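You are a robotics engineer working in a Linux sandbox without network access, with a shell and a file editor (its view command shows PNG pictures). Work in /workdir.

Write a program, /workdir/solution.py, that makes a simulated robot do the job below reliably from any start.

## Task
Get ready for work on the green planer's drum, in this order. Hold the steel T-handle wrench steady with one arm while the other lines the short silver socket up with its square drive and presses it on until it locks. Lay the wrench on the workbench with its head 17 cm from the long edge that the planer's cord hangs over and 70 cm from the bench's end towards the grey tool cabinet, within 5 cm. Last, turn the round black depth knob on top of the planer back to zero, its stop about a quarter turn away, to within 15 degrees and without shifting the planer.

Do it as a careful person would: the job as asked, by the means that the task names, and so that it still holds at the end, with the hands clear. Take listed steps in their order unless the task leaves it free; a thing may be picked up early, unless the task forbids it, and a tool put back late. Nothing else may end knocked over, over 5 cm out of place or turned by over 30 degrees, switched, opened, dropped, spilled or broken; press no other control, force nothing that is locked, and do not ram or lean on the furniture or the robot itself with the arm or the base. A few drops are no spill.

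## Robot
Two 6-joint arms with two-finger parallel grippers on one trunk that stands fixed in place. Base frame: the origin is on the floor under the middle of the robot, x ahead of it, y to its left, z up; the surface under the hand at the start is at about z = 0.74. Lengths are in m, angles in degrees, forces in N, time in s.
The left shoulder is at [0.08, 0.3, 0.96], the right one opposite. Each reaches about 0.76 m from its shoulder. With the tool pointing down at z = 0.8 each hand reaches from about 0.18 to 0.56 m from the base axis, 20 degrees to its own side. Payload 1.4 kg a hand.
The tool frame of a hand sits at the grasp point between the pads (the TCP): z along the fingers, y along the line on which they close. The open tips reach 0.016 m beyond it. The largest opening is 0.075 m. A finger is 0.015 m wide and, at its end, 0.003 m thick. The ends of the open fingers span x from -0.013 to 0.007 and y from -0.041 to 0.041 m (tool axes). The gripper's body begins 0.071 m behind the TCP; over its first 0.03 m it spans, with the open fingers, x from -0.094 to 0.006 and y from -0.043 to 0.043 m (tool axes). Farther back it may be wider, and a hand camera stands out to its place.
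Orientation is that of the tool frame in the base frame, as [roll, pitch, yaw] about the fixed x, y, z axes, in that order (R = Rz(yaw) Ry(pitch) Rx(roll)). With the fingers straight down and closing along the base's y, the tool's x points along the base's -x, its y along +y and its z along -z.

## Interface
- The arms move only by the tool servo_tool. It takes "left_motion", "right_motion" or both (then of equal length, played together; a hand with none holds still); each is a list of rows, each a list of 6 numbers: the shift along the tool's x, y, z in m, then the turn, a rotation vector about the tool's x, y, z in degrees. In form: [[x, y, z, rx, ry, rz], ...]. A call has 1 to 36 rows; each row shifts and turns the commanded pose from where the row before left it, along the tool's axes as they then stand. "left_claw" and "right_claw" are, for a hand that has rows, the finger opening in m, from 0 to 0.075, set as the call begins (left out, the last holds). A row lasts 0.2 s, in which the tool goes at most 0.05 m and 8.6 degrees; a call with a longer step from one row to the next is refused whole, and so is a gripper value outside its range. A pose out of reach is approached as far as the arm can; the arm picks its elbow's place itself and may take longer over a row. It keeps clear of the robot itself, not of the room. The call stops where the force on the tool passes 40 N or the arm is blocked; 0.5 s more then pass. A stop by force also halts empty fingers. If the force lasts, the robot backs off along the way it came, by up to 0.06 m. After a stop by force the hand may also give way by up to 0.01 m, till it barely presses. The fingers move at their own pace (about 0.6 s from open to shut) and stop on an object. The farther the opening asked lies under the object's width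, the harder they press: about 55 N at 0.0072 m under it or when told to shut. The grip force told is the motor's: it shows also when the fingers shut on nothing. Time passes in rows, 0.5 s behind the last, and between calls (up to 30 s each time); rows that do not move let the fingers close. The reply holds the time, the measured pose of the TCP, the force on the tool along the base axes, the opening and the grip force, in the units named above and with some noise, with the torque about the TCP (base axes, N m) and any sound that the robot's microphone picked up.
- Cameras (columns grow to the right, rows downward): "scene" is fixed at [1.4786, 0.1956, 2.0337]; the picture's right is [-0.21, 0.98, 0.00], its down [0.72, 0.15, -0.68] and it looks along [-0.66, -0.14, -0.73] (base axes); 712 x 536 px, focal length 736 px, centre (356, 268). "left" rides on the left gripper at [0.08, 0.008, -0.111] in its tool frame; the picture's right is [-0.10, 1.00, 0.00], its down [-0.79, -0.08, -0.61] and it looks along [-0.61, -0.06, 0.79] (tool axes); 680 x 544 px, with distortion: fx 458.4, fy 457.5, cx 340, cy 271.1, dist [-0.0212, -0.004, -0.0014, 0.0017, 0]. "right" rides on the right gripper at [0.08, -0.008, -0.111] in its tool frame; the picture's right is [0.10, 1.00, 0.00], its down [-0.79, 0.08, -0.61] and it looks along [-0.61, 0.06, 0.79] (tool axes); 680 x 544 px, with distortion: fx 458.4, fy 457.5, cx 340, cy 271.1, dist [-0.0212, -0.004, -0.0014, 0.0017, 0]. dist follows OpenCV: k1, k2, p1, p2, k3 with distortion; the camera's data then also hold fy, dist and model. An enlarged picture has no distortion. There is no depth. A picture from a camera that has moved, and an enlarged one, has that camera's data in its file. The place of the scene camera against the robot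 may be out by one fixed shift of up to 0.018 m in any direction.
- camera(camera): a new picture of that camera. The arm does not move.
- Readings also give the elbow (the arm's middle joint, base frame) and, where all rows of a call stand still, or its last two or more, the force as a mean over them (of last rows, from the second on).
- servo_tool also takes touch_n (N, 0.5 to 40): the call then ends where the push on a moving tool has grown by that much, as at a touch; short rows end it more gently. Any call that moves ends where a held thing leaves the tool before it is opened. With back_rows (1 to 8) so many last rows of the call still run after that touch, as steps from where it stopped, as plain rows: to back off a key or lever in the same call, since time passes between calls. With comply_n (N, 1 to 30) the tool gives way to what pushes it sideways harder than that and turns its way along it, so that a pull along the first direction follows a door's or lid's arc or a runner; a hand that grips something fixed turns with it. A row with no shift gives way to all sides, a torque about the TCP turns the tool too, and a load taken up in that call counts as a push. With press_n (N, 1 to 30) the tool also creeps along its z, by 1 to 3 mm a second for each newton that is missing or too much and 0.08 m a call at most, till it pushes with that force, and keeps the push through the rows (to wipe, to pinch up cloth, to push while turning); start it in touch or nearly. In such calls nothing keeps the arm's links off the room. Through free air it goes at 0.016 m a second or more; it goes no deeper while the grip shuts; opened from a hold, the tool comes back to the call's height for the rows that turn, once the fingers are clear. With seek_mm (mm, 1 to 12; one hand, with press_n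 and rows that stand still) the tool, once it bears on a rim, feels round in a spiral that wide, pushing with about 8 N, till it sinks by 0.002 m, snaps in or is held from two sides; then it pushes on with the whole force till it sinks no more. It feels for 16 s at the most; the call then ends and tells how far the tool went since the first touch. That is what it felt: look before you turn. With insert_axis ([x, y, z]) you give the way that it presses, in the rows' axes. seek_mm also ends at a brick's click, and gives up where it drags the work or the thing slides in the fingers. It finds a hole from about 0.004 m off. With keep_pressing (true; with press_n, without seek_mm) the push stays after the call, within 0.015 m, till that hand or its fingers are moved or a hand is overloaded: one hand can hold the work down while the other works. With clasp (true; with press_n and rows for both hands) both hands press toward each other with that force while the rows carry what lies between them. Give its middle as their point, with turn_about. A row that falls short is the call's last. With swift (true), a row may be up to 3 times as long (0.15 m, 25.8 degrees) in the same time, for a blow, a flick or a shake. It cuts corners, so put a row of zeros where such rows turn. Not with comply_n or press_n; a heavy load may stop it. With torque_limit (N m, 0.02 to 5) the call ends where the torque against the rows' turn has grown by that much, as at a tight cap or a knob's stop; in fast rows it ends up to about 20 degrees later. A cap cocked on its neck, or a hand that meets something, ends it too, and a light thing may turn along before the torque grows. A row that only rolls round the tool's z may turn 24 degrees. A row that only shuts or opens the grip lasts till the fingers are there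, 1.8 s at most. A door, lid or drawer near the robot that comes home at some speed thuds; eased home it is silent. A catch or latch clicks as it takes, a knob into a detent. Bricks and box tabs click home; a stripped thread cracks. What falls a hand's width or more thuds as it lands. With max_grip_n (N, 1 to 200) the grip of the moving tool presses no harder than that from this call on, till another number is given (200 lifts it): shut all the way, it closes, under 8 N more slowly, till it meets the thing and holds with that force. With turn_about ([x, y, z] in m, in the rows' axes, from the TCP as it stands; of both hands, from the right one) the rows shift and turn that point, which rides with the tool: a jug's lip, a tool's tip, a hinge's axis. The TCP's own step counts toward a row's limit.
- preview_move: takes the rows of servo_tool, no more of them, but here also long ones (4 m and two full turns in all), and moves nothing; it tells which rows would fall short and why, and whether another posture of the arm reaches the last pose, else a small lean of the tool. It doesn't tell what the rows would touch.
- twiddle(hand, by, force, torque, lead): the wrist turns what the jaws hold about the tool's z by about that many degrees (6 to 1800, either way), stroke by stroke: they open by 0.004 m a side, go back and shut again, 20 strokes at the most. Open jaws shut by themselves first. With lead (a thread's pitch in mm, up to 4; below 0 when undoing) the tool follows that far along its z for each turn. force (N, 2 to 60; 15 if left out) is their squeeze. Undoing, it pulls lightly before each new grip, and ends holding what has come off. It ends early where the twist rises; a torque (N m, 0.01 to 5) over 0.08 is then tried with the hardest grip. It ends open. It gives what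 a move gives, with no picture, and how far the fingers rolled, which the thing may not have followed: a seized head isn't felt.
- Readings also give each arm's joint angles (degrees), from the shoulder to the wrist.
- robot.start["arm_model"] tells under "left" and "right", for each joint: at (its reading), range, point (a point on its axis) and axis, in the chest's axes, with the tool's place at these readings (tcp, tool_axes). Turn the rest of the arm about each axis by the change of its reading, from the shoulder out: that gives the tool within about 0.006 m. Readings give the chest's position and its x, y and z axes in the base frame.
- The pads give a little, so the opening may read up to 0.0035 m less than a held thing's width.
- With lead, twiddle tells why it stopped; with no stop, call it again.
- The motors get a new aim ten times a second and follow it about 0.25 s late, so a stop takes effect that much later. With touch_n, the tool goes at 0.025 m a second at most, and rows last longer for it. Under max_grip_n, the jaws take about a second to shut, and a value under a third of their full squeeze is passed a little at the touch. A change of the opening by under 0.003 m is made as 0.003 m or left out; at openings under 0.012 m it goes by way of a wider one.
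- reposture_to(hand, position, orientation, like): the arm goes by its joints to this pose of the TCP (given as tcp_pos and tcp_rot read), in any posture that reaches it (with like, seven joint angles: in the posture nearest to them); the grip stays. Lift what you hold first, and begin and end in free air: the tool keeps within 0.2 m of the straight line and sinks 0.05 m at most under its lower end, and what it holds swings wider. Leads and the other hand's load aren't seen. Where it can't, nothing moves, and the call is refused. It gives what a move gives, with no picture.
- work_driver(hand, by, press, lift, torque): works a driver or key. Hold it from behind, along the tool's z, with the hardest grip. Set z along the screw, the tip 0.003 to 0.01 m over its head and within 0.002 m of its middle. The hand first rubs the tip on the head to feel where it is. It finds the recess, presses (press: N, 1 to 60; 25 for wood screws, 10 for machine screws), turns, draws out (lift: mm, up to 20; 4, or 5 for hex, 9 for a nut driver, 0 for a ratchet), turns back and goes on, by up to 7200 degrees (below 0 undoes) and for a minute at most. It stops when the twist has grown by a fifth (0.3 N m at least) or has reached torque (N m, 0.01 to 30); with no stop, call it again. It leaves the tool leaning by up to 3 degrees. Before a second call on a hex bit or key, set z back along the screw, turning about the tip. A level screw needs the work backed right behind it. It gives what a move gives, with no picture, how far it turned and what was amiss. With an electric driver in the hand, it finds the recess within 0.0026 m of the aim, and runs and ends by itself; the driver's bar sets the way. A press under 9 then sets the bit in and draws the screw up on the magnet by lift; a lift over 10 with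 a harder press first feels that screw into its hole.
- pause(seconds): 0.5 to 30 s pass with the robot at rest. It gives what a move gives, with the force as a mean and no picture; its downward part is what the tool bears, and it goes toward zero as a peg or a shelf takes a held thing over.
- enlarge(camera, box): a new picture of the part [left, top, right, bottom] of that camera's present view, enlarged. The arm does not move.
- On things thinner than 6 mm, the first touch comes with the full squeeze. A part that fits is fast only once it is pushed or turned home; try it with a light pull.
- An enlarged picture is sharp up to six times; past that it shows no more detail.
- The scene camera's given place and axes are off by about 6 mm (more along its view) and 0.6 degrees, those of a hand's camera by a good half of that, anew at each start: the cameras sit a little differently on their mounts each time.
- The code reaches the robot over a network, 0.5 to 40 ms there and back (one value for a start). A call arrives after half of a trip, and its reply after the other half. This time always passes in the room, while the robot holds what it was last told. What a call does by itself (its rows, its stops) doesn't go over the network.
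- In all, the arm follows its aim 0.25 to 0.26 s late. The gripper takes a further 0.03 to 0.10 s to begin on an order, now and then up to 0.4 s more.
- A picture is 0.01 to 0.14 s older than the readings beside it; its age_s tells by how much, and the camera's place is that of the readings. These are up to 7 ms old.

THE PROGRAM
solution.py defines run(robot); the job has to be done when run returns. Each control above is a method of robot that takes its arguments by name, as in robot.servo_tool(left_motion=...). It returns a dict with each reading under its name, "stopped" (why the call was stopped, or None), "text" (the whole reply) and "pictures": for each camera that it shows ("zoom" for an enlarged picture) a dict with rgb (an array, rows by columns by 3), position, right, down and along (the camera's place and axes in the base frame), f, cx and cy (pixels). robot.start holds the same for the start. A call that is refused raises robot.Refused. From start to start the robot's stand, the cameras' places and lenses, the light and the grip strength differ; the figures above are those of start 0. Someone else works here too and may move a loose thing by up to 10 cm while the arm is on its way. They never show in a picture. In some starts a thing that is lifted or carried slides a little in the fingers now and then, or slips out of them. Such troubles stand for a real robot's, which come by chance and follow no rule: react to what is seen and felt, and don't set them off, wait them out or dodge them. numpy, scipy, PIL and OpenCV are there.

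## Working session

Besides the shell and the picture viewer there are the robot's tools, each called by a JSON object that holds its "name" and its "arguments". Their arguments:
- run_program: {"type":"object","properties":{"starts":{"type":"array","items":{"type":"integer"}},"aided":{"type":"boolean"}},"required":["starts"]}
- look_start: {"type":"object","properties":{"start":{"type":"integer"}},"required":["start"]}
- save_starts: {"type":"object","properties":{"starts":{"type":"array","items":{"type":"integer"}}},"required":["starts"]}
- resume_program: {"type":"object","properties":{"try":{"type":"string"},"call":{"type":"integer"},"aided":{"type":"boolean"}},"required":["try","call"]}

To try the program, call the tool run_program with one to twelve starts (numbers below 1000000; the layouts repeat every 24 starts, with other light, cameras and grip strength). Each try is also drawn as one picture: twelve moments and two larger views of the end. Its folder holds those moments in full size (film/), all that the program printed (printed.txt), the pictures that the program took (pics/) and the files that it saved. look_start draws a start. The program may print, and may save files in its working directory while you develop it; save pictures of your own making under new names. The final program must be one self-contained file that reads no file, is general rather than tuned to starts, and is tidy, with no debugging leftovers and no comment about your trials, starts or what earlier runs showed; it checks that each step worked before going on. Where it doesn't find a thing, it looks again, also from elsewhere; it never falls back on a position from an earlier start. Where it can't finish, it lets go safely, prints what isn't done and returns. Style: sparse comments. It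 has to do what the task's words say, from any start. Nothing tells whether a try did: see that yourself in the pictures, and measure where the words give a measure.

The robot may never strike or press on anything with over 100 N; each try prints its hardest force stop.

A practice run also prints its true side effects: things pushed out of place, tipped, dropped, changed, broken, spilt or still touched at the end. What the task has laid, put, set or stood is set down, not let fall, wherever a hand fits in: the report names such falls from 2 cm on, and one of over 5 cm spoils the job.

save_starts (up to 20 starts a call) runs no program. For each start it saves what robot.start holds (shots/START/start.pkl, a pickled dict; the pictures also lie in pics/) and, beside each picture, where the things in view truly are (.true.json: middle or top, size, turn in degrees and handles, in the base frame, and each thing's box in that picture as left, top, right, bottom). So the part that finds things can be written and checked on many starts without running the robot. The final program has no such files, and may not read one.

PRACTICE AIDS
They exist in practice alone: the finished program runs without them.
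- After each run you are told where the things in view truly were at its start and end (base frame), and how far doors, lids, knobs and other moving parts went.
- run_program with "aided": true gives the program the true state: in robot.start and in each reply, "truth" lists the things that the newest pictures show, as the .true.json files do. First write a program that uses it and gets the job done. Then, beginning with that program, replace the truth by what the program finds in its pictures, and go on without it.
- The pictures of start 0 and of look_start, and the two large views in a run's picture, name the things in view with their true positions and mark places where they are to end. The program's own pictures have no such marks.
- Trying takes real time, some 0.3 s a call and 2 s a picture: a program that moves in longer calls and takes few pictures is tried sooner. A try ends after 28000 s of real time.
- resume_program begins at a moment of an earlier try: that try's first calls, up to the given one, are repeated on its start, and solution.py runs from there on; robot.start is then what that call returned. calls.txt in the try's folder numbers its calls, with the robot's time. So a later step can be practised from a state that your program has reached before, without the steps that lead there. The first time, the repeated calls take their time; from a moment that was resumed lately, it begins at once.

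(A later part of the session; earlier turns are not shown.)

```bash
cd /workdir && cat src/f_job.py
```

```text
# ---------------------------------------------------------------- the job

PAD = shift(-0.0045, 0, 0.007)
WEIGHT = 4.0
ALONG = 0.034
GOAL, QUARTER = (0.17, 0.70), 90


def socket_grip(slant):
    return PAD @ turn(Y, slant) @ turn(X, 180) @ shift(0, 0, -0.039)


def wrench_grip(slant):
    return PAD @ turn(Y, slant) @ shift(0, 0, 0.003)


def bar_grip(along):
    return PAD @ shift(0, 0, 0.001) @ turn(Y, 30) @ turn(X, -94) @ shift(-along, 0, 0)


def in_fingers(shape, grip, width):
    shape.hulls += fingers(inv(grip), width)
    return shape


def easiest(hand, choices, poses, enough=15):
    """The first choice whose poses leave the joints enough room, else the one that leaves most."""
    return max(choices, key=lambda c: min(enough, *(joints_for(hand, T)[1] for T in poses(c))))


def bar_pose(place, yaw, roll):
    return shift(place) @ turn(Z, yaw) @ turn(X, roll)


def bar_angles(W):
    yaw = heading(W[:3, 0])
    return yaw, np.arctan2(-W[:3, 2] @ level(yaw + 90), W[2, 2]) / RAD % 360


def bench_grid(z, pitch):
    return [np.array([x, y, z]) for x in np.arange(0.2 + pitch / 2, 0.8, pitch) for y in np.arange(-0.65 + pitch / 2, 0.65, pitch)]


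def shown_grid(view, z, pitch):
    grid = np.array(bench_grid(z, pitch))
    return grid[view.holds(view.project(grid), -pitch / 2 * view.f / np.linalg.norm(grid[0] - view.T[:3, 3]))]


def match_wrench(view, shape_of, z, rolls):
    """Looks for the head with stubs of its bar, then tries the whole bar; gives a score and the pose."""
    poses = [bar_pose(p, yaw, roll) for p in shown_grid(view, z, 0.2) for yaw in range(90, 270, 10) for roll in rolls]
    found, whole = [], shape_of(length=100)
    for head, W in scan(view, shape_of(length=28), poses, 0.145, 1, 3, 3, True):
        yaw, roll = bar_angles(W)
        poses = [bar_pose(W[:3, 3], yaw + a, roll + b) for a in range(-10, 11) for b in (-10, 0, 10)]
        bar, W = scan(view, whole, poses, 0.003, 1, 3, 1, True)[0]
        found.append(((head + bar + refine(view, whole, W, W, [0.003] * 3 + [6, 1, 2], 4, (2, 1)).score) / 3, W))
    return max(found, key=lambda f: f[0])


class Job(Body):
    def __init__(self, robot):
        super().__init__(robot)
        self.held, self.offsets = {}, [(None, np.zeros(3))]
        self.edge = self.end = self.cradle = None
        self.link, self.roll, self.locked, self.turned = np.eye(4), 0, False, 0

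    def offset(self, hand):
        """What a hand's reckoning adds to a place that the scene camera gives."""
        common = np.median([o for _, o in self.offsets], 0)
        own = [o for h, o in self.offsets if h == hand and np.linalg.norm((o - common)[:2]) < 0.03]
        return (own[-1] if own else common) * [1, 1, 0]

    def thing(self, hand):
        return self.tool(hand) @ self.held[hand]

    def scene(self):
        return View(self.robot.camera(camera="scene")["pictures"]["scene"])

    def tiles(self, hints, margin=0.18):
        """Enlarged scene views around the hints, then all over the bench, without repeats."""
        views = []
        for p in list(hints) + bench_grid(BENCH, 0.25):
            if self.views["scene"].holds(self.views["scene"].project(p)) and not any(v.holds(v.project(p), 90) for v in views):
                views.append(self.look("scene", [p], margin))
                yield views[-1]

    def hunt(self, hints, match, sure, name):
        """Goes through enlarged scene views till a match is sure; else gives the best, for a hand's camera to judge."""
        found = []
        for view in self.tiles(hints):
            score, T = match(view)
            found.append((score - 0.3 * min(0.3, *(np.linalg.norm(T[:3, 3] - p) for p in hints)), T))
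            self.note("hunt", name, found[-1][0], found[-1][1][:3, 3], bar_angles(found[-1][1]), view=view)
            if found[-1][0] > sure:
                break
        score, T = max(found, key=lambda f: f[0])
        if score < 0.8 * sure:
            raise Trouble(f"the {name} was not found")
        return T

    def likely_places(self, shape, z, spacing):
        view = self.scene()
        return [T[:3, 3] for _, T in scan(view, shape, map(shift, shown_grid(view, z, 0.15)), 0.11, 1, spacing, 4, True)]

    def find_socket(self, hints=()):
        def match(view):
            return scan(view, socket_shape(), map(shift, shown_grid(view, BENCH, 0.15)), 0.11, 1, 3, 1, True)[0]

        return self.hunt(hints or self.likely_places(socket_shape(), BENCH, 2), match, 0.36, "socket")[:3, 3]

    def find_wrench(self):
        z = BENCH + DISH_HEIGHT
        return self.hunt(self.likely_places(dish_shape(), z, 4), lambda v: match_wrench(v, wrench_shape, z + 0.006, (160, 180, 200)), 0.39, "wrench")

    def find_fitted(self, hint):
        return self.hunt([hint], lambda v: match_wrench(v, fitted_shape, BENCH + 0.011, (90, 270)), 0.37, "wrench")

    def close_view(self, hand, points, margin):
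        view = self.look(hand, points, margin)
        view.covers += fingers(self.tool(hand), self.width(hand))
        return view

    def spot(self, hand, shape, guess, reach, least, tilt=5, turns=(np.eye(4),), roll=0.01):
        """Where a thing lies as the hand's camera sees it."""
        view = self.close_view(hand, apply(guess, [(0, 0, 0.02)]), reach + 0.03)
        depth = min(reach, 0.02) / np.linalg.norm(guess[:3, 3] - view.T[:3, 3])
        fit = search(view, shape, guess, reach, [0.008] * 3 + [tilt, tilt, roll], turns, (1 - depth, 1, 1 + depth))
        self.note("spot", hand, fit.score, tw(inv(guess) @ fit.T), view=view, fits=[(shape, fit.T)])
        if fit.score < least:
            raise Trouble("the hand's camera does not see what it is to take")
        return fit.T

    def take_socket(self, hand, place, azimuth, slant):
        grip, shape = socket_grip(slant), socket_shape()
        S = shift(place + self.offset(hand)) @ turn(Z, azimuth + 180)
        self.swing(hand, S @ inv(grip) @ shift(0, 0, -0.065), claw=0.045)
        for reach, back in ((0.07, 0.012), (0.012, 0)):
            S = self.spot(hand, shape, S, reach, 0.4, 1.5 if back else 4, tilts((-3, 3), (-3, 3)))
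            S = frame(S[:3, 3], S[:3, 2], level(azimuth + 180))
            T = S @ inv(grip)
            self.move(hand, *([T @ shift(0, 0, -0.045)] if back else []), T @ shift(0, 0, -back))
            self.settle(hand)
        self.claw(hand, 0)
        self.note("socket width", self.width(hand), tw(inv(self.want[hand]) @ self.tool(hand)))
        if not 0.012 < self.width(hand) < 0.017:
            raise Trouble("the socket was missed")
        self.offsets.append((hand, S[:3, 3] - place))
        self.held[hand] = grip
        self.move(hand, shift(0, 0, 0.08) @ self.want[hand])

    def stand_socket(self, hand, place, azimuth):
        T = shift(place) @ turn(Z, azimuth + 180) @ inv(self.held[hand])
        self.swing(hand, shift(0, 0, 0.09) @ T)
        self.move(hand, shift(0, 0, 0.02) @ T)
        self.settle(hand)
        self.lower(hand, T)
        self.release(hand, 0.045)

    def take_wrench(self, W):
        def tool_for(W, slant, roll, swivel=0):
            return shift(W[:3, 3]) @ turn(Z, swivel) @ bar_pose(0 * Z, bar_angles(W)[0], roll) @ inv(wrench_grip(slant))

        place, shape = W[:3, 3], wrench_shape()
        yaw, roll = bar_angles(W)
        W = bar_pose(place + self.offset("right"), yaw, np.clip(roll, 165, 195))
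        slant, roll = easiest("right", [(s, r) for s in (25, 35, 45) for r in (180, 172)],
                              lambda c: [shift(0, 0, z) @ tool_for(W, *c) for z in (0, 0.07)])
        self.swing("right", tool_for(W, slant, roll, 35) @ shift(0, 0, -0.085), claw=0.05)
        for reach, back in ((0.05, 0.015), (0.012, 0)):
            W = self.spot("right", shape, W, reach, 0.35, 6, tilts((-14, -7, 0, 7, 14), (0,), (-4, 0, 4)) if back else tilts((0,), (0,), (-3, 0, 3)), 4)
            T = tool_for(W, slant, roll)
            self.move("right", *([T @ shift(0, 0, -0.06)] if back else []), T @ shift(0, 0, -back))
            self.settle("right")
        self.claw("right", 0)
        self.note("wrench width", slant, roll, self.width("right"), tw(inv(self.want["right"]) @ self.tool("right")))
        if not 0.018 < self.width("right") < 0.024:
            raise Trouble("the wrench was missed")
        self.offsets.append(("right", W[:3, 3] - place))
        self.cradle = self.want["right"] @ wrench_grip(slant)
        self.held["right"] = wrench_grip(slant)
        self.load["right"] = (WEIGHT, PAD[:3, 3])
        self.move("right", shift(0, 0, 0.07) @ self.want["right"], pace=0.7)

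    def carry_wrench(self, hand, place, yaw, roll):
        """Keeps the sliding bar level on the way."""
        W = self.want[hand] @ self.held[hand]
        start, end = np.r_[W[:3, 3], bar_angles(W)], np.r_[place, yaw, roll]
        end[3] = start[3] + wrap(end[3] - start[3])
        lean = inv(bar_pose(start[:3], *start[3:])) @ W
        steps = [(start + t * (end - start), t) for t in eased(rows_for(W, bar_pose(place, yaw, roll), 0.7))]
        path = [bar_pose(s[:3], *s[3:]) @ blend(lean, np.eye(4), t) @ inv(self.held[hand]) for s, t in steps]
        self.note("carry margin", min(joints_for(hand, T)[1] for T in path))
        self.follow({hand: path})

    def survey(self):
        """Finds the bench's end on the right, in the scene or else with the right hand's camera."""
        view = self.scene()
        self.end = bench_end(view, self.edge, -0.48, clear_of_arms(view, self.reply))
        edge = shift(self.offset("right")) @ self.edge
        for start, lean in ((-0.5, 0), (-0.68, -25)):
            if self.end is None:
                self.swing("right", shift(apply(edge, [0.04, -0.62, 0.14])) @ turn(X, lean) @ turn(Y, 180), claw=OPEN)
                view = self.look("right", [self.tool("right")[:3, 3]], 1)
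                self.end = bench_end(view, edge, start, np.ones(view.rgb.shape[:2], np.uint8))
                self.note("hand end", self.end, view=view)
        self.note("bench", self.edge[:3, 3], heading(self.edge[:3, 0]), self.end)
        if self.end is None:
            raise Trouble("the bench's end was not found")

    def get_socket(self):
        self.edge = long_edge(self.views["scene"])[1]
        place = self.find_socket()
        self.swing("left", shift(-0.05, 0.12, 0.04) @ self.home["left"])
        self.take_socket("right", place, 0, 20)
        station = np.r_[apply(self.edge, [0.16, 0.05, 0])[:2], BENCH] + self.offset("right")
        self.stand_socket("right", station, 60)
        if self.end is None:
            self.survey()
        self.swing("right", shift(0, 0, 0.04) @ self.home["right"])
        place = self.find_socket([station - self.offset("right")])
        self.offsets.append(("right", station - place))
        self.take_socket("left", place, -55, 40)
        self.note("offsets", np.array([o for _, o in self.offsets[1:]]).ravel())

    def get_wrench(self):
        self.swing("left", shift(0, 0, 0.08) @ self.home["left"])
        self.take_wrench(self.find_wrench())
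        self.carry_wrench("right", (0.47, 0.04, 0.96), 172, 90)
        self.settle("right")
        self.note("trim", self.trim["right"])

    def held_wrench(self, length=75):
        return in_fingers(wrench_shape(True, length), self.held["right"], self.width("right"))

    def held_socket(self, mouth=False):
        return in_fingers(socket_shape(mouth, True), self.held["left"], self.width("left"))

    def drive(self):
        """The tip of the wrench's drive, in the left arm's reckoning."""
        return self.thing("right") @ self.link @ shift(0, 0, TIP)

    def left_for(self, drive, v):
        return drive @ untwist(np.r_[np.multiply(v[:3], MM), v[3:6]]) @ turn(Z, 90 + self.roll) @ inv(self.held["left"])

    def relative(self):
        v = twist(inv(self.drive()) @ self.thing("left") @ turn(Z, -90 - self.roll))
        return np.r_[v[:3] / MM, v[3:]]

    def peek(self, place, reach):
        """The right camera looks under the bar into the socket's mouth; gives how far its square is turned, if seen."""
        self.move("left", self.left_for(self.drive(), (*place, 0, 0, 0)), about=self.held["left"])
        W, S = self.thing("right"), self.thing("right") @ inv(self.thing("right") @ self.link) @ self.thing("left")
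        view = self.close_view("right", [W[:3, 3], apply(W, [0.03, 0, 0]), S[:3, 3]], 0.025 + 0.7 * reach)
        wrench = search(view, self.held_wrench(), W, 0.01, [0.003] * 3 + [2, 4, 5], tilts((0,), (-6, -2, 2, 6), (-6, -2, 2, 6)), (0.96, 1, 1.04))
        view.covers += [moved_hull(wrench.T, h) for h in wrench_shape(length=BAR / MM).hulls]
        shape = self.held_socket(mouth=True)
        socket = search(view, shape, S, reach, [0.008] * 3 + [4, 4, 8], tilts((-3, 3), (-3, 3), range(-45, 45, 15)), 1 + np.linspace(-3, 3, 3) * reach)
        square, angles = Shape().polygon(4, 12.97, 0), np.arange(-45, 45, 2)
        votes = [edge_terms(view, square, socket.T @ turn(Z, a), 6, 1, 2)[1].max(1).mean() for a in angles]
        seen = socket.T @ turn(Z, angles[np.argmax(votes)])
        socket = refine(view, shape, seen, seen, [0.002] * 3 + [3, 3, 3], 9, (2, 1))
        self.note("peek", place, wrench.score, socket.score, max(votes), np.median(votes), "W", tw(inv(W) @ wrench.T), "S", tw(inv(S) @ socket.T),
                  view=view, fits=[(self.held_wrench(), wrench.T), (shape, socket.T)])
        if wrench.score < 0.3 or socket.score < 0.5:
            return None
        self.held["right"] = inv(self.tool("right")) @ wrench.T
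        relative, expected = inv(wrench.T) @ socket.T, heading((inv(W) @ S)[:3, 0])
        off = wrap(heading(relative[:3, 0]), 90)
        self.link = inv(wrench.T) @ self.thing("left") @ inv(relative @ turn(Z, wrap(expected - heading(relative[:3, 0]))))
        self.roll = wrap(expected - 90 - off + 40, 90) - 40
        self.note("peeked", "off", off, "roll", self.roll, "link", tw(self.link))
        return off

    def sight(self, reach=0.012):
        """The left camera measures socket and drive against each other."""
        W, S, before = self.thing("right") @ self.link, self.thing("left"), self.relative()
        view = self.close_view("left", [W[:3, 3], apply(S, 0.04 * Z)], 0.01 + reach)
        socket = search(view, self.held_socket(), S, 0.01, [0.004] * 3 + [3, 3, 0.01], scales=(0.97, 1, 1.03), spins=range(-6, 7, 3))
        view.covers += [moved_hull(socket.T, h) for h in socket_shape().hulls]
        head = search(view, self.held_wrench(20), W, reach, [0.005] * 3 + [3, 3, 3], scales=(0.96, 1, 1.04), spins=range(-8, 9, 2))
        wrench = polish(view, self.held_wrench(), head.T, W, [0.004] * 3 + [4, 4, 4])
        self.note("sight", socket.score, head.score, wrench.score, "W", tw(inv(W) @ wrench.T), "S", tw(inv(S) @ socket.T),
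                  view=view, fits=[(self.held_wrench(), wrench.T), (self.held_socket(), socket.T)])
        if min(socket.score, head.score) < 0.3 or wrench.score < 0.5:
            raise Trouble("socket and drive were not seen together")
        self.held["left"] = inv(self.tool("left")) @ socket.T
        self.link = inv(self.thing("right")) @ wrench.T
        self.roll += self.relative()[5] - before[5]
        self.note("seen", self.relative().round(1))
        return self.relative()

    def steer(self, drive, start, *keys):
        """Leads the socket through keys: rows, then its place, its turn and the force on it, in the drive's axes."""
        states = [np.array(start, float)]
        for rows, *key in keys:
            states += list(np.linspace(states[-1], np.concatenate(key), rows + 1)[1:])
        points = {"left": self.held["left"][:3, 3], "right": apply(self.held["right"], TIP * Z)}
        self.follow({"left": [self.left_for(drive, v) for v in states[1:]], "right": [self.want["right"]] * (len(states) - 1)},
                    {h: [(SIDE[h] * drive[:3, :3] @ v[6:], points[h]) for v in states[1:]] for h in SIDE})
        self.note("steer", self.relative().round(1), self.reply["left_force"], self.reply["right_force"], self.heard)
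        return states[-1]

    def catch(self, corner):
        """Dips one corner of the drive into the tilted mouth, slides its walls against it and rights the socket."""
        side = np.r_[corner, 0]
        tilt = 9 * np.cross(Z, side)
        above = np.r_[4.5 * side + 5 * Z, tilt, 0, 0, 0]
        for _ in range(3):
            self.move("left", self.left_for(self.drive(), above), about=self.held["left"])
            self.settle("left")
            if np.abs(self.sight()[:3] - above[:3]).max() < 2:
                break
        drive, against = self.drive(), -3 * side - 3 * Z
        state = self.steer(drive, above, (6, 4.5 * side - Z, tilt, -2.5 * Z), (7, -2 * Z, tilt, against),
                           (2, -2 * Z, tilt + 5 * Z, against), (3, -2 * Z, tilt - 5 * Z, against), (2, -2 * Z, tilt, against))
        state = self.steer(drive, state, (8, -5 * Z, -0.3 * tilt, -2 * side - 5 * Z),
                           *[(2, -10 * Z, 3 * level(a), -6 * Z) for a in (0, 90, 180, 270)], (1, -10 * Z, 0 * Z, -6 * Z))
        return drive, state

    def press(self, drive, state):
        """Presses the socket home and tries it with a light pull; tells whether it held."""
        self.heard = ""
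        for push, wobble in ((20, 0), (24, 2), (29, 2), (34, 3)):
            keys = [(2, -15 * Z, wobble * level(a), -push * Z) for a in (0, 120, 240) if wobble]
            state = self.steer(drive, state, *keys, (1 if wobble else 6, -15 * Z, 0 * Z, -push * Z))
            if "snap" in self.heard or self.relative()[2] < -45:
                break
        state = self.steer(drive, state, (6, -15 * Z, 0 * Z, 0 * Z))
        seat = self.relative()[2] * Z
        state = self.steer(drive, state, (4, seat, 0 * Z, 6 * Z))
        held = self.relative()[2] < seat[2] + 12 and "pop" not in self.heard
        state = self.steer(drive, state, (4, seat, 0 * Z, 0 * Z))
        return held and ("snap" in self.heard or self.sight()[2] < -14), state

    def align(self):
        """Brings the socket before the drive with their squares matched."""
        self.link, self.roll = np.eye(4), -25
        self.swing("left", self.left_for(self.drive(), (0, -20, 75, 0, 0, 0)))
        self.settle("left")
        places = iter([(-4, -34, 38), (-18, -48, 34), (10, -22, 34), (10, -46, 34), (-18, -22, 34)])
        off = None
        for _ in range(7):
            off = self.peek(next(places, (0, -28, 40)), 0.028) if off is None else self.peek((0, -28, 40), 0.014)
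            if off is not None and abs(off) < 12:
                self.move("left", self.left_for(self.drive(), (0, 0, 25, 0, 0, 0)), self.left_for(self.drive(), (0, 0, 13, 0, 0, 0)), about=self.held["left"])
                return self.sight(0.018)
        raise Trouble("the socket's mouth was not seen")

    def fit_socket(self):
        self.align()
        self.checkpoint("aligned")
        self.join()

    def join(self):
        corners = sorted([(1, -1), (-1, -1), (1, 1), (-1, 1)], key=lambda c: -min(10, joints_for(
            "left", self.left_for(self.drive(), (0, 0, 0, -9 * c[1], 9 * c[0], 0)))[1]))
        for corner in corners * 2:
            drive, state = self.catch(corner)
            place = self.relative()
            self.note("caught", corner, place)
            if -24 < place[2] < -8 and np.hypot(*place[:2]) < 11:
                locked, state = self.press(drive, state)
                if locked:
                    self.link = inv(self.thing("right")) @ self.thing("left") @ turn(Z, -90 - self.roll) @ shift(0, 0, -SEAT)
                    self.locked = True
                    return
            self.steer(drive, state, (4, state[:3], 0 * Z, 0 * Z), (8, 15 * Z, 0 * Z, 0 * Z))
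            self.sight(0.018)
        raise Trouble("the socket did not go on")

    def goal(self):
        return apply(self.edge, [GOAL[0], self.end + GOAL[1], 0])

    def hand_over(self):
        """The left hand leaves the socket and takes the bar by the head, so that the lock bears no weight."""
        grip = bar_grip(ALONG)
        W = self.thing("right") @ self.link
        self.claw("left", 0.045)
        self.held.pop("left", None)
        self.move("left", shift(0.03 * W[:3, 2]) @ self.want["left"] @ shift(0, 0, -0.04))
        self.trim["left"] = np.zeros(6)
        self.swing("left", shift(0.07 * W[:3, 2]) @ W @ inv(grip) @ shift(0, 0, -0.07), claw=0.03)
        self.move("left", W @ inv(grip) @ shift(0, 0, -0.045))
        shape = in_fingers(fitted_shape(75), self.held["right"], self.width("right"))
        for reach, back in ((0.025, 0.02), (0.012, 0)):
            W = self.spot("left", shape, W, reach, 0.3, 3, tilts((0,), (-4, 0, 4), (-4, 0, 4)), 3)
            self.move("left", W @ inv(grip) @ shift(0, 0, -back))
            self.settle("left")
        self.claw("left", 0)
        self.note("regrip width", self.width("left"), tw(inv(self.want["left"]) @ self.tool("left")), self.heard)
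        if not 0.009 < self.width("left") < 0.015:
            raise Trouble("the bar was missed")
        self.held["left"] = grip
        self.load = {"left": (WEIGHT, grip[:3, 3]), "right": (0, np.zeros(3))}
        self.follow({h: [self.want[h]] * 3 for h in SIDE})
        self.claw("right", 0.04)
        del self.held["right"]
        self.move("right", self.want["right"] @ shift(0, 0, -0.07))
        self.park("right")

    def lay_wrench(self):
        self.hand_over()
        place = np.r_[(self.goal() + self.offset("left"))[:2], BENCH + 0.013] - 0.007 * Y
        yaw = 176
        self.carry_wrench("left", place + 0.05 * Z, yaw, 84)
        self.settle("left")
        W = self.spot("left", in_fingers(fitted_shape(75), self.held["left"], self.width("left")), self.thing("left"), 0.012, 0, 4, tilts((-8, 0, 8), (-10, -5, 0, 5, 10)), 4)
        self.note("over goal", place, yaw, self.trim["left"])
        self.lower("left", bar_pose(place + 0.012 * Z, yaw, 84) @ inv(self.held["left"]))
        self.release("left", 0.026)
        self.park("left")
        W = self.find_fitted(self.goal())
        self.note("laid", (apply(W, 0.007 * Z) - self.goal()) * 1000, self.heard)

    def release(self, hand, width):
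        self.note("down", self.thing(hand)[:3, 3], self.want[hand][2, 3] - self.tool(hand)[2, 3])
        self.load[hand] = (0, np.zeros(3))
        self.move(hand, shift(0, 0, self.tool(hand)[2, 3] - self.want[hand][2, 3] - 0.001) @ self.want[hand])
        self.claw(hand, width)
        del self.held[hand]
        self.move(hand, shift(0, 0, 0.03) @ self.want[hand] @ shift(0, 0, -0.06))
        self.trim[hand] = np.zeros(6)

    def find_dial(self, hint=None):
        """The knob's top in the scene, with x at its zero."""
        if hint is None:
            xs, ys = np.arange(0.2, 0.9, 0.005), np.arange(-0.7, 0.7, 0.005)
            green = green_parts(self.scene(), shift(0, 0, BENCH + 0.07), xs, ys)
            i, j = np.unravel_index(cv2.GaussianBlur(green.astype(np.float32), (0, 0), 14).argmax(), green.shape)
            hint = self.find_dial_near(np.array([xs[i], ys[j], BENCH + KNOB_HEIGHT]), 0.24)[:3, 3]
        return self.find_dial_near(hint, 0.02)

    def find_dial_near(self, place, reach):
        view = self.look("scene", [place], min(reach + 0.03, 0.2))
        score, dial = read_dial(view, shift(place), reach)
        self.note("dial", score, dial[:3, 3], heading(dial[:3, 0]), view=view, fits=[(knob_shape(), dial)])
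        if score < 1.7:
            raise Trouble("the depth knob's dial was not seen")
        return dial

    def turn_knob(self, place, angle):
        """Turns the knob clockwise in strokes, with a grip light enough to slip at its stop."""
        def tool_for(azimuth, slant):
            return shift(place) @ turn(Z, azimuth) @ turn(Y, 180 - slant) @ inv(PAD)

        strokes = int(angle / 52) + 1
        arc = angle / strokes
        first, slant = easiest("left", [(a, s) for s in (25, 32, 40) for a in (25, 15, 35)],
                               lambda c: [shift(0, 0, z) @ tool_for(c[0] - a, c[1]) for a in (0, arc) for z in (-0.01, 0.06)])
        self.note("knob grip", first, slant, arc)
        self.swing("left", shift(0, 0, 0.07) @ tool_for(first, slant), claw=0.064)
        for stroke in range(strokes):
            for reach, height in ((0.05, 0.022), (0.012, -0.006))[stroke > 0:]:
                place = self.spot("left", knob_shape(), shift(place), reach, 0.3, 3, tilts((-3, 3), (-3, 3)))[:3, 3]
                self.move("left", shift(0, 0, height) @ tool_for(first, slant))
                self.settle("left")
            self.claw("left", 0, 9)
            self.note("knob width", self.width("left"), tw(inv(self.want["left"]) @ self.tool("left")))
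            if not 0.042 < self.width("left") < 0.051:
                raise Trouble("the knob was missed")
            self.follow({"left": [shift(0, 0, -0.006) @ tool_for(first - t * arc, slant) for t in eased(int(5 + arc / 3))]})
            self.note("turned", tw(inv(self.want["left"]) @ self.tool("left")), self.reply["left_force"], self.reply["left_ft_torque"], self.heard)
            self.claw("left", 0.064)
            self.move("left", shift(0, 0, 0.028) @ self.want["left"])
            if stroke + 1 < strokes:
                self.follow({"left": [shift(0, 0, 0.022) @ tool_for(first - (1 - t) * arc, slant) for t in eased(int(5 + arc / 5))]})
        self.move("left", shift(0, 0, 0.06) @ self.want["left"])
        self.park("left")

    def park(self, hand):
        self.trim[hand] = np.zeros(6)
        self.swing(hand, shift(-0.03, 0, 0.06) @ self.home[hand])

    def zero_knob(self):
        """Turns until the dial no longer follows the hand: then the knob is at its stop."""
        dial = self.find_dial()
        for _ in range(6):
            self.turn_knob(dial[:3, 3] + self.offset("left"), max(QUARTER + 6 - self.turned, 18))
            before, dial = dial, self.find_dial(dial[:3, 3])
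            step = wrap(heading(before[:3, 0]) - heading(dial[:3, 0]))
            self.turned += step
            if abs(step) < 5 and self.turned > QUARTER / 2:
                return
        raise Trouble("the knob did not come to its stop")
```

```bash
cd /workdir && cat src/c_vision.py src/d_shapes.py src/e_bench.py
```

```text
# ---------------------------------------------------------------- edge models

MM = 0.001


def hull(points):
    return np.unique(ConvexHull(points).equations.round(6), axis=0)


def moved_hull(T, planes):
    normals = planes[:, :3] @ T[:3, :3].T
    return np.c_[normals, planes[:, 3] - normals @ T[:3, 3]]


def hidden(points, eye, hulls):
    out = np.zeros(len(points), bool)
    for planes in hulls:
        depth = -(points @ planes[:, :3].T + planes[:, 3] + 0.00008)
        rate = (eye - points) @ planes[:, :3].T
        t = depth / np.where(abs(rate) < 1e-12, 1e-12, rate)
        enter = np.where(rate < 0, t, 0).max(1)
        out |= np.maximum(enter, 0) < np.minimum(np.where(rate >= 0, t, 1).min(1), 1)
    return out


class Shape:
    """Outline and crease edges of a rigid thing. Sizes are given in mm."""

    def __init__(self):
        self.cones, self.rings, self.lines, self.fillets, self.hulls = [], [], [], [], []

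    def lathe(self, profile, rims=(), T=np.eye(4), sides=True):
        """A convex body of revolution from (z, radius) pairs."""
        profile = np.array(profile) * MM
        self.cones += [(T, a, b) for a, b in zip(profile, profile[1:]) if sides]
        self.rings += [(T, z * MM, r * MM) for z, r in rims]
        a = np.arange(32) * np.pi / 16
        self.hulls.append(hull(apply(T, [(r * np.cos(t), r * np.sin(t), z) for z, r in profile for t in a])))
        return self

    def line(self, a, b):
        self.lines.append((np.array(a) * MM, np.array(b) * MM))
        return self

    def polygon(self, sides, across, z, start=0):
        r = across / 2 / np.cos(np.pi / sides)
        corners = [r * level(start + (i + 0.5) * 360 / sides) + z * Z for i in range(sides + 1)]
        for a, b in zip(corners, corners[1:]):
            self.line(a, b)
        return self

    def peg(self, across, z0, z1, rounding):
        """A square peg with rounded edges."""
        h, r, corners = (across / 2 - rounding) * MM, rounding * MM, []
        for a in range(0, 360, 90):
            u, v = level(a), level(a + 90)
            foot, tip = h * (u + v) + z0 * MM * Z, h * (u + v) + (z1 * MM - r) * Z
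            self.fillets += [(foot, tip, u, v, r), (tip - 2 * h * v, tip, u, Z, r)]
            corners += [foot + r * u, foot + r * v, tip + r * u, tip + r * v, tip + r * Z]
        self.hulls.append(hull(corners))
        return self.polygon(4, across, z0)

    def add(self, other, T):
        self.cones += [(T @ U, a, b) for U, a, b in other.cones]
        self.rings += [(T @ U, z, r) for U, z, r in other.rings]
        self.hulls += [moved_hull(T, h) for h in other.hulls]
        return self

    def edges(self, eye, spacing, covers=()):
        """Points and directions along the edges that show from the eye."""
        points, tangents, lines = [], [], list(self.lines)
        for T, (z0, r0), (z1, r1) in self.cones:
            c = (eye - T[:3, 3]) @ T[:3, :3]
            k = (r0 + (r1 - r0) / (z1 - z0) * (c[2] - z0)) / np.hypot(c[0], c[1])
            if abs(k) < 0.95:
                for side in (-1, 1):
                    u = level(heading(c) + side * np.arccos(k) / RAD)
                    lines.append(apply(T, [r0 * u + z0 * Z, r1 * u + z1 * Z]))
        for a, b, u, v, r in self.fillets:
            n = unit(np.cross(b - a, eye - a))
            n = n * np.sign(n @ (u + v)) if (n @ u) * (n @ v) > 0 else unit(u + v)
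            lines.append((a + r * n, b + r * n))
        for a, b in lines:
            n = int(np.linalg.norm(b - a) / spacing + 0.3)
            points.append(a + (b - a) * ((np.arange(n) + 0.5) / max(n, 1))[:, None])
            tangents.append(np.tile(unit(b - a), (n, 1)))
        for T, z, r in self.rings:
            a = np.linspace(0, 2 * np.pi, max(12, int(2 * np.pi * r / spacing)), endpoint=False)
            points.append(apply(T, np.c_[r * np.cos(a), r * np.sin(a), 0 * a + z]))
            tangents.append(np.c_[-np.sin(a), np.cos(a), 0 * a] @ T[:3, :3].T)
        points, tangents = np.vstack(points), np.vstack(tangents)
        facing = np.linalg.norm(np.cross(tangents, unit(eye - points)), axis=1)
        keep = ~hidden(points, eye, self.hulls + list(covers)) & (facing > 0.3)
        return points[keep], tangents[keep]


# ---------------------------------------------------------------- pictures and model fitting

BINS = 12


class View:
    """An undistorted picture with its camera's pose."""

    def __init__(self, picture, correction=np.eye(4)):
        self.f, self.centre = picture["f"], np.array([picture["cx"], picture["cy"]]) - 0.5
        self.T = frame(picture["position"], picture["along"], np.array(picture["right"])) @ correction
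        self.rgb = np.ascontiguousarray(picture["rgb"], np.uint8)
        if picture.get("dist") is not None:
            x, y, f = *self.centre, self.f
            self.rgb = cv2.undistort(self.rgb, np.array([[f, 0, x], [0, picture["fy"], y], [0, 0, 1]]), np.array(picture["dist"], float))
        self.size = np.array(self.rgb.shape[1::-1])
        mix = np.array([[0.3, 0.55, 0.15], [0.6, -0.6, 0], [0.3, 0.3, -0.6]], np.float32)
        self.tones = cv2.transform(22 * np.sqrt(self.rgb.astype(np.float32) + 8), mix)
        self.covers, self.blurred, self.maps = [], {}, {}

    def project(self, points):
        c = (np.asarray(points) - self.T[:3, 3]) @ self.T[:3, :3]
        return self.f * c[..., :2] / np.maximum(c[..., 2:], 1e-3) + self.centre

    def ray(self, pixel):
        return self.T[:3, :3] @ unit(np.r_[(np.asarray(pixel) - self.centre) / self.f, 1])

    def on_level(self, pixel, z):
        ray = self.ray(pixel)
        return self.T[:3, 3] + ray * (z - self.T[2, 3]) / ray[2]

    def holds(self, pixels, border=0):
        return np.all((pixels > border) & (pixels < self.size - 1 - border), axis=-1)

    def sample(self, image, pixels):
        p = np.asarray(pixels, np.float32)
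        flat = p.reshape(len(p), -1, 2)
        out = cv2.remap(image, flat[..., 0], flat[..., 1], cv2.INTER_LINEAR, borderMode=cv2.BORDER_REPLICATE)
        return out.reshape(p.shape[:-1] + image.shape[2:])

    def smooth(self, step):
        """The picture at a coarser scale, and the slope that its grain alone makes."""
        if step not in self.blurred:
            image = cv2.GaussianBlur(self.tones, (0, 0), 0.7 * step)
            slope = np.linalg.norm(image[::3, 2 * step::3] - image[::3, :-2 * step:3], axis=2) / 2
            self.blurred[step] = image, np.percentile(slope, 35) + 0.15
        return self.blurred[step]

    def strength(self, pixels, normals, reach, step, length):
        """How clearly an edge runs across each normal, from -reach to reach steps along it."""
        image, grain = self.smooth(step)
        along = normals[:, ::-1] * [1, -1]
        across = np.arange(-reach - 5, reach + 6) * step
        grid = (pixels[:, None, None] + across[:, None, None] * normals[:, None, None]
                + np.linspace(-0.5, 0.5, 7)[:, None] * length * along[:, None, None])
        line = self.sample(image, grid).mean(2)
        slope = np.linalg.norm(line[:, 2:] - line[:, :-2], axis=2) / 2
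        peak = np.maximum(slope - uniform_filter1d(slope, 9, axis=1) - 0.3 * grain, 0)
        top = maximum_filter(peak, (1, 5))
        return (peak / (top + 1.5 * grain))[:, 4:-4]

    def directions(self, step):
        """Maps, one for each direction, of how near an edge is."""
        if step not in self.maps:
            image, grain = self.smooth(step)
            small = image[::step, ::step]
            gx, gy = (cv2.Sobel(small, cv2.CV_32F, a, 1 - a) / 8 for a in (1, 0))
            xx, yy, xy = (gx * gx).sum(2), (gy * gy).sum(2), (gx * gy).sum(2)
            slope = np.sqrt(xx + yy)
            peak = np.maximum(slope - 0.9 * cv2.blur(slope, (5, 5)) - 0.3 * grain, 0)
            peak = peak / (peak + 1.5 * grain)
            angle = np.arctan2(2 * xy, xx - yy) / 2 / RAD
            maps = []
            for i in range(BINS):
                m = peak * np.exp(-(wrap(angle - i * 180 / BINS, 180) / 16) ** 2)
                m = cv2.GaussianBlur(cv2.dilate(m.astype(np.float32), np.ones((3, 3))), (0, 0), 0.8)
                maps.append(m - 0.6 * cv2.blur(m, (21, 21)))
            self.maps[step] = np.array(maps)
        return self.maps[step]

    def outline(self, shape, T, spacing):
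        """Edge points of a shape at pose T: in its frame, in the picture, and their normals there."""
        back = inv(T)
        eye = apply(back, self.T[:3, 3])
        pitch = spacing * np.linalg.norm(eye) / self.f
        points, tangents = shape.edges(eye, pitch, [moved_hull(back, c) for c in self.covers])
        pixels = self.project(apply(T, points))
        along = unit(self.project(apply(T, points + 1e-4 * tangents)) - pixels)
        return points, pixels, along[:, ::-1] * [1, -1]


def scan(view, shape, poses, reach, step, spacing, count, upright=False):
    """Slides each pose across the picture by up to reach (m); gives the best matches with their scores."""
    maps, found = view.directions(step), []
    for T in poses:
        centre = view.project(T[:3, 3])
        distance = np.linalg.norm(T[:3, 3] - view.T[:3, 3])
        r = int(reach * view.f / distance / step) + 1
        _, pixels, normals = view.outline(shape, T, spacing)
        near = view.holds(pixels, -r * step)
        if near.sum() < 8:
            continue
        total = np.zeros((2 * r + 1, 2 * r + 1), np.float32)
        bins = np.round(np.arctan2(normals[:, 1], normals[:, 0]) * BINS / np.pi).astype(int) % BINS
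        for (u, v), b in zip(np.round(pixels[near] / step).astype(int) - r, bins[near]):
            part = maps[b, max(v, 0):max(v + 2 * r + 1, 0), max(u, 0):max(u + 2 * r + 1, 0)]
            total[max(-v, 0):max(-v, 0) + part.shape[0], max(-u, 0):max(-u, 0) + part.shape[1]] += part
        rows, columns = np.nonzero(total == cv2.dilate(total, np.ones((5, 5))))
        for i in np.argsort(-total[rows, columns])[:3]:
            spot = centre + step * np.array([columns[i] - r, rows[i] - r])
            place = view.on_level(spot, T[2, 3]) if upright else view.T[:3, 3] + distance * view.ray(spot)
            found.append((total[rows[i], columns[i]] / near.sum(), pose(T[:3, :3], place)))
    best = []
    for score, T in sorted(found, key=lambda f: -f[0]):
        apart = [np.abs(view.project(apply(T, 0.015 * np.eye(3))) - view.project(apply(U, 0.015 * np.eye(3)))).max()
                 for _, U in best]
        if min(apart, default=np.inf) > 3 * step:
            best.append((score, T))
        if len(best) == count:
            break
    return best


def edge_terms(view, shape, T, spacing, reach, step):
    """Edge strengths near the shape's outline, and how a small change of pose moves along them."""
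    points, pixels, normals = view.outline(shape, T, spacing)
    seen = view.holds(pixels, 3)
    points, pixels, normals = points[seen], pixels[seen], normals[seen]
    if len(points) < 8:
        return np.zeros((8, 6)), np.zeros((8, 2 * reach + 1)), np.zeros((8, 2))
    c = apply(inv(view.T) @ T, points)
    pull = view.f / c[:, 2:] * np.c_[normals, -(normals * c[:, :2]).sum(1) / c[:, 2]] @ (inv(view.T) @ T)[:3, :3]
    J = np.c_[pull, np.cross(points, pull) * RAD] / step
    return J, view.strength(pixels, normals, reach, step, spacing), pixels


class Fit:
    def __init__(self, T, score, information):
        self.T, self.score, self.information = T, score, information


def refine(view, shape, T, prior, spread, spacing=14, steps=(3, 2, 1)):
    """Pulls a pose onto the picture's edges. spread: the prior's deviation along and about the shape's axes."""
    rng, spread = np.random.default_rng(0), np.asarray(spread, float)
    for step in steps:
        J, strength, _ = edge_terms(view, shape, T, spacing, 7, step)
        offset = twist(inv(prior) @ T)
        root = np.linalg.cholesky(np.linalg.inv(J.T @ J / len(J) / 1.2 ** 2 + np.diag(spread ** -2)))
        best, rows = np.zeros(6), np.arange(len(J))
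        for size, blur in ((1.0, 1.0), (0.6, 0.8), (0.35, 0.6), (0.2, 0.5), (0.1, 0.5)):
            table = np.pad(gaussian_filter1d(strength, blur, axis=1), ((0, 0), (1, 2)))
            trials = best + np.r_[np.zeros((1, 6)), size * rng.standard_normal((400, 6)) @ root.T]
            at = np.clip(trials @ J.T + 8, 0, 16)
            i = at.astype(int)
            value = (table[rows, i] * (i + 1 - at) + table[rows, i + 1] * (at - i)).mean(1)
            value -= 0.004 * (((offset + trials) / spread) ** 2).sum(1)
            best = trials[np.argsort(-value)[:6]].mean(0)
        T = T @ untwist(best)
    for _ in range(4):
        J, strength, _ = edge_terms(view, shape, T, spacing, 3, steps[-1])
        rows = np.arange(len(J))
        i = 1 + (strength * np.exp(-np.arange(-3, 4) ** 2 / 10))[:, 1:-1].argmax(1)
        a, b, c = (strength[rows, i + k] for k in (-1, 0, 1))
        miss = i - 3 + np.clip((c - a) / (2 * np.maximum(2 * b - a - c, 1e-3)), -1, 1)
        weight = b ** 2 / (1 + (miss / 0.8) ** 2)
        information = (J.T * weight) @ J
        offset = twist(inv(prior) @ T)
        T = T @ untwist(np.linalg.solve(information + np.diag(spread ** -2),
                                        (J.T * weight) @ miss - offset / spread ** 2))
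    score = np.mean(b * np.exp(-miss ** 2 / 2)) - 0.004 * ((offset / spread) ** 2).sum()
    return Fit(T, score, information)


def search(view, shape, guess, reach, spread, turns=(np.eye(4),), scales=(1,), spins=(0,)):
    """The best fit within reach (m) of a guess, also trying it turned, nearer or farther, and spun in the picture."""
    eye, ray = view.T[:3, 3], guess[:3, 3] - view.T[:3, 3]
    step = int(np.clip(0.5 * MM * view.f / np.linalg.norm(ray), 2, 6))
    poses = [shift(eye + s * ray) @ turn(ray, a) @ pose((guess @ T)[:3, :3]) for T in turns for s in scales for a in spins]
    best = Fit(guess, 0, np.zeros((6, 6)))
    for score, T in scan(view, shape, poses, reach, step, 3 * step, 8):
        fit = refine(view, shape, T, pose(guess[:3, :3], T[:3, 3]), spread, 3 * step, (step, 2, 1))
        fit.score = (fit.score + score) / 2
        best = max(best, fit, key=lambda f: f.score)
    return best


def polish(view, shape, T, guess, spread):
    """Tries a bar's fit nearer, farther and leaning in depth, since the shine on steel makes false edges."""
    eye, ray = view.T[:3, 3], T[:3, 3] - view.T[:3, 3]
    starts = [shift(eye + s * ray) @ turn(np.cross(ray, T[:3, 0]), a) @ pose(T[:3, :3]) for s in (0.95, 1, 1.05) for a in (-5, 0, 5)]
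    fits = [refine(view, shape, U, pose(guess[:3, :3], U[:3, 3]), spread, 12, (4, 2, 1)) for U in starts]
    return max(fits, key=lambda f: f.score - 4 * abs((f.T - guess)[:3, 3] @ unit(ray)))


def tilts(about_x, about_y=(0,), about_z=(0,)):
    return [turn(X, a) @ turn(Y, b) @ turn(Z, c) for a in about_x for b in about_y for c in about_z]


# ---------------------------------------------------------------- the things

BENCH = 0.74
SEAT, TIP = 0.016, 0.031            # along the drive, from the bar's axis
BAR, DISH_RIM, DISH_HEIGHT, KNOB_HEIGHT = 0.135, 0.074, 0.042, 0.096
FINGER = np.array([(-39.4, 0, -30), (-7.6, 0, 14.8), (3, 0, 14.8), (4, 4.5, 13), (4, 8.5, -9.5), (4, 22.2, -42),
                   (4, 0, -42), (-8, 4.5, 13), (-39.4, 12, -30)])


def finger_shape(width):
    s = Shape()
    for side in (1, -1):
        corners = (FINGER + width / 2 / MM * Y) * [1, side, 1]
        for i in (0, 1, 3, 4):
            s.line(corners[i], corners[i + 1])
    return s


def fingers(T, width):
    return [hull(apply(T, (FINGER * MM + width / 2 * Y) * [1, side, 1])) for side in (1, -1)]


def socket_shape(mouth=False, held=False):
    """Origin in the square mouth, z towards the hex end."""
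    s = Shape().lathe([(0, 9.85), (1, 10.78), (19.3, 10.78), (23.6, 7.68)],
                      [(0, 9.85), (1, 10.78), (6.03 if mouth else 7.13, 10.78)])
    s.lathe([(23.6, 7.68), (43.4, 7.68), (44, 7.06)], [(43.4, 7.68), (44, 7.06)], sides=not held)
    return s.polygon(4, 12.97, 0)


def wrench_shape(held=False, length=50):
    """Origin in the middle of the head, x along the bar, z along the drive."""
    rims = [(-17, 9.8), (-16, 10.77), (15.95, 9.34)]
    s = Shape().lathe(rims[:2] + [(14, 10.77)] + rims[2:], rims, sides=not held)
    s.peg(12.32, 15.95, 30.9, 0.7).polygon(4, 9, -17).lathe([(-length, 6.24), (length, 6.24)], T=turn(Y, 90))
    a = np.linspace(0, 2 * np.pi, 13)
    for side in (-1, 1) if not held else ():
        seam = 1.01 * np.c_[side * np.sqrt(10.77 ** 2 - (6.24 * np.cos(a)) ** 2), 6.24 * np.cos(a), 6.24 * np.sin(a)]
        for p, q in zip(seam, seam[1:]):
            s.line(p, q)
    return s


def fitted_shape(length=50):
    return wrench_shape(length=length).add(socket_shape(), shift(0, 0, SEAT))


def dish_shape():
    """Origin in the middle of the rim."""
    s = Shape()
    s.rings += [(np.eye(4), 0, DISH_RIM), (np.eye(4), 0, DISH_RIM - 0.002)]
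    return s


def knob_shape():
    """Origin in the middle of the top face."""
    s = Shape().lathe([(-22.2, 13.8), (-14.9, 23.6), (-1.9, 23.6), (0, 22.4)], [(0, 22.4), (-1.9, 23.6), (-14.9, 23.6)])
    s.lathe([(-34.8, 13.8), (-22.2, 13.8)], [(-34.8, 13.8)])
    return s.lathe([(-45.6, 21.1), (-37.6, 21.1), (-34.8, 13.8)], [(-37.6, 21.1), (-45.6, 21.1)])


# ---------------------------------------------------------------- the bench and the dial

CELL = 0.003


def from_above(view, T, xs, ys, step=1):
    """The picture's tones on a grid in the plane z = 0 of frame T, and the grid's pixels."""
    pixels = view.project(apply(T, np.stack(np.broadcast_arrays(xs[:, None], ys, 0), -1)))
    return view.sample(view.smooth(step)[0], pixels), pixels


def long_edge(view):
    """A frame on the bench's near edge, x into the top: there speckled floor gives way to plain wood."""
    xs, ys, found = np.arange(0.05, 0.55, CELL), np.arange(-0.6, 0.6, CELL), []
    for yaw in np.arange(-10, 10.1, 0.5):
        T = shift(0, 0, BENCH) @ turn(Z, yaw)
        tones, pixels = from_above(view, T, xs, ys)
        tone = tones[..., 0]
        rough = np.log(np.sqrt(cv2.blur((tone - cv2.blur(tone, (7, 1))) ** 2, (9, 1)) + 0.01) / tone)
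        profile = np.percentile(np.where(view.holds(pixels), rough, 0), (25, 35, 45), axis=1).mean(0)
        mean = np.convolve(profile, np.ones(6) / 6, "valid")
        step = mean[:-6] - mean[6:]
        found.append((step.max(), T @ shift(xs[step.argmax() + 6] - CELL / 2, 0, 0)))
    return max(found, key=lambda f: f[0])


def bench_end(view, edge, start, clear):
    """Follows the plain wood along the near edge from y = start to the right; gives the y of its end, if that shows."""
    xs, ys = np.arange(0.015, 0.1, CELL), np.arange(start, start - 0.5, -CELL)
    tones, pixels = from_above(view, edge, xs, ys)
    seen = ~maximum_filter(~view.holds(pixels, 1) | (view.sample(clear, pixels) == 0), (1, 3))
    slope = np.linalg.norm(gaussian_filter1d(tones, 1, axis=1, order=1), axis=2)
    shown = np.r_[seen.sum(0) >= 12, False].argmin()
    crossing = [np.percentile(slope[seen[:, i], i], 30) for i in range(shown)]
    for i in range(10, shown - 1):
        if crossing[i] > max(8 * np.median(crossing[:i]), crossing[i + 1]):
            return ys[i]
    return None


def clear_of_arms(view, reply):
    """A mask of the picture that leaves out both arms."""
    mask = np.ones(view.rgb.shape[:2], np.uint8)
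    for hand in SIDE:
        T, joints, _ = arm_chain(hand, joints_for(hand, tool_pose(reply, hand))[0])
        gripper = apply(T, [(-0.05, 0.05, -0.08), (-0.05, -0.05, -0.08), (0.06, 0, -0.12), (0, 0, -0.01)])
        for a, b in list(zip(joints, joints[1:])) + [(joints[-1], p) for p in gripper]:
            thickness = 0.14 * view.f / np.linalg.norm(b - view.T[:3, 3])
            cv2.line(mask, *view.project([a, b]).astype(int).tolist(), 0, int(thickness))
    return mask


def read_dial(view, T, reach):
    """Finds the five white numbers on the knob's top near frame T; gives a score and a frame with x at the zero."""
    grid = np.arange(-reach - 0.021, reach + 0.021, MM)
    step = max(1, round(0.7 * MM * view.f / np.linalg.norm(T[:3, 3] - view.T[:3, 3])))
    marks = cv2.morphologyEx(from_above(view, T, grid, grid, step)[0][..., 0], cv2.MORPH_TOPHAT, np.ones((7, 7)))
    light = cv2.GaussianBlur(marks, (0, 0), 1.8)
    face = np.hypot(*np.mgrid[-19:20, -19:20]) < 19.5
    mean, square = (cv2.filter2D(m, -1, face / face.sum())[21:-21, 21:-21] for m in (light, light ** 2))
    spread = np.sqrt(np.maximum(square - mean ** 2, 0) + 6 ** 2)
    found = []
    for zero in range(0, 360, 2):
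        spots = [np.round(21 + 14.7 * level(zero - 60 * k)[:2]).astype(int) for k in range(5)]
        numbers = np.array([light[i:i + len(mean), j:j + len(mean)] for i, j in spots])
        score = ((numbers.mean(0) + numbers.min(0)) / 2 - mean) / spread
        i, j = np.unravel_index(score.argmax(), score.shape)
        found.append((score[i, j], T @ shift(grid[i + 21], grid[j + 21], 0) @ turn(Z, zero)))
    return max(found, key=lambda f: f[0])


def green_parts(view, T, xs, ys):
    """Where the grid shows the planer's green, judged against the picture's own colour cast."""
    pixels = from_above(view, T, xs, ys)[1]
    r, g, b = np.moveaxis(np.log(view.sample(cv2.blur(view.rgb, (3, 3)), pixels) + 10.0), -1, 0)
    return (g - r > np.percentile(g - r, 30) + 0.2) & (g - b > 0.05) & view.holds(pixels)
```

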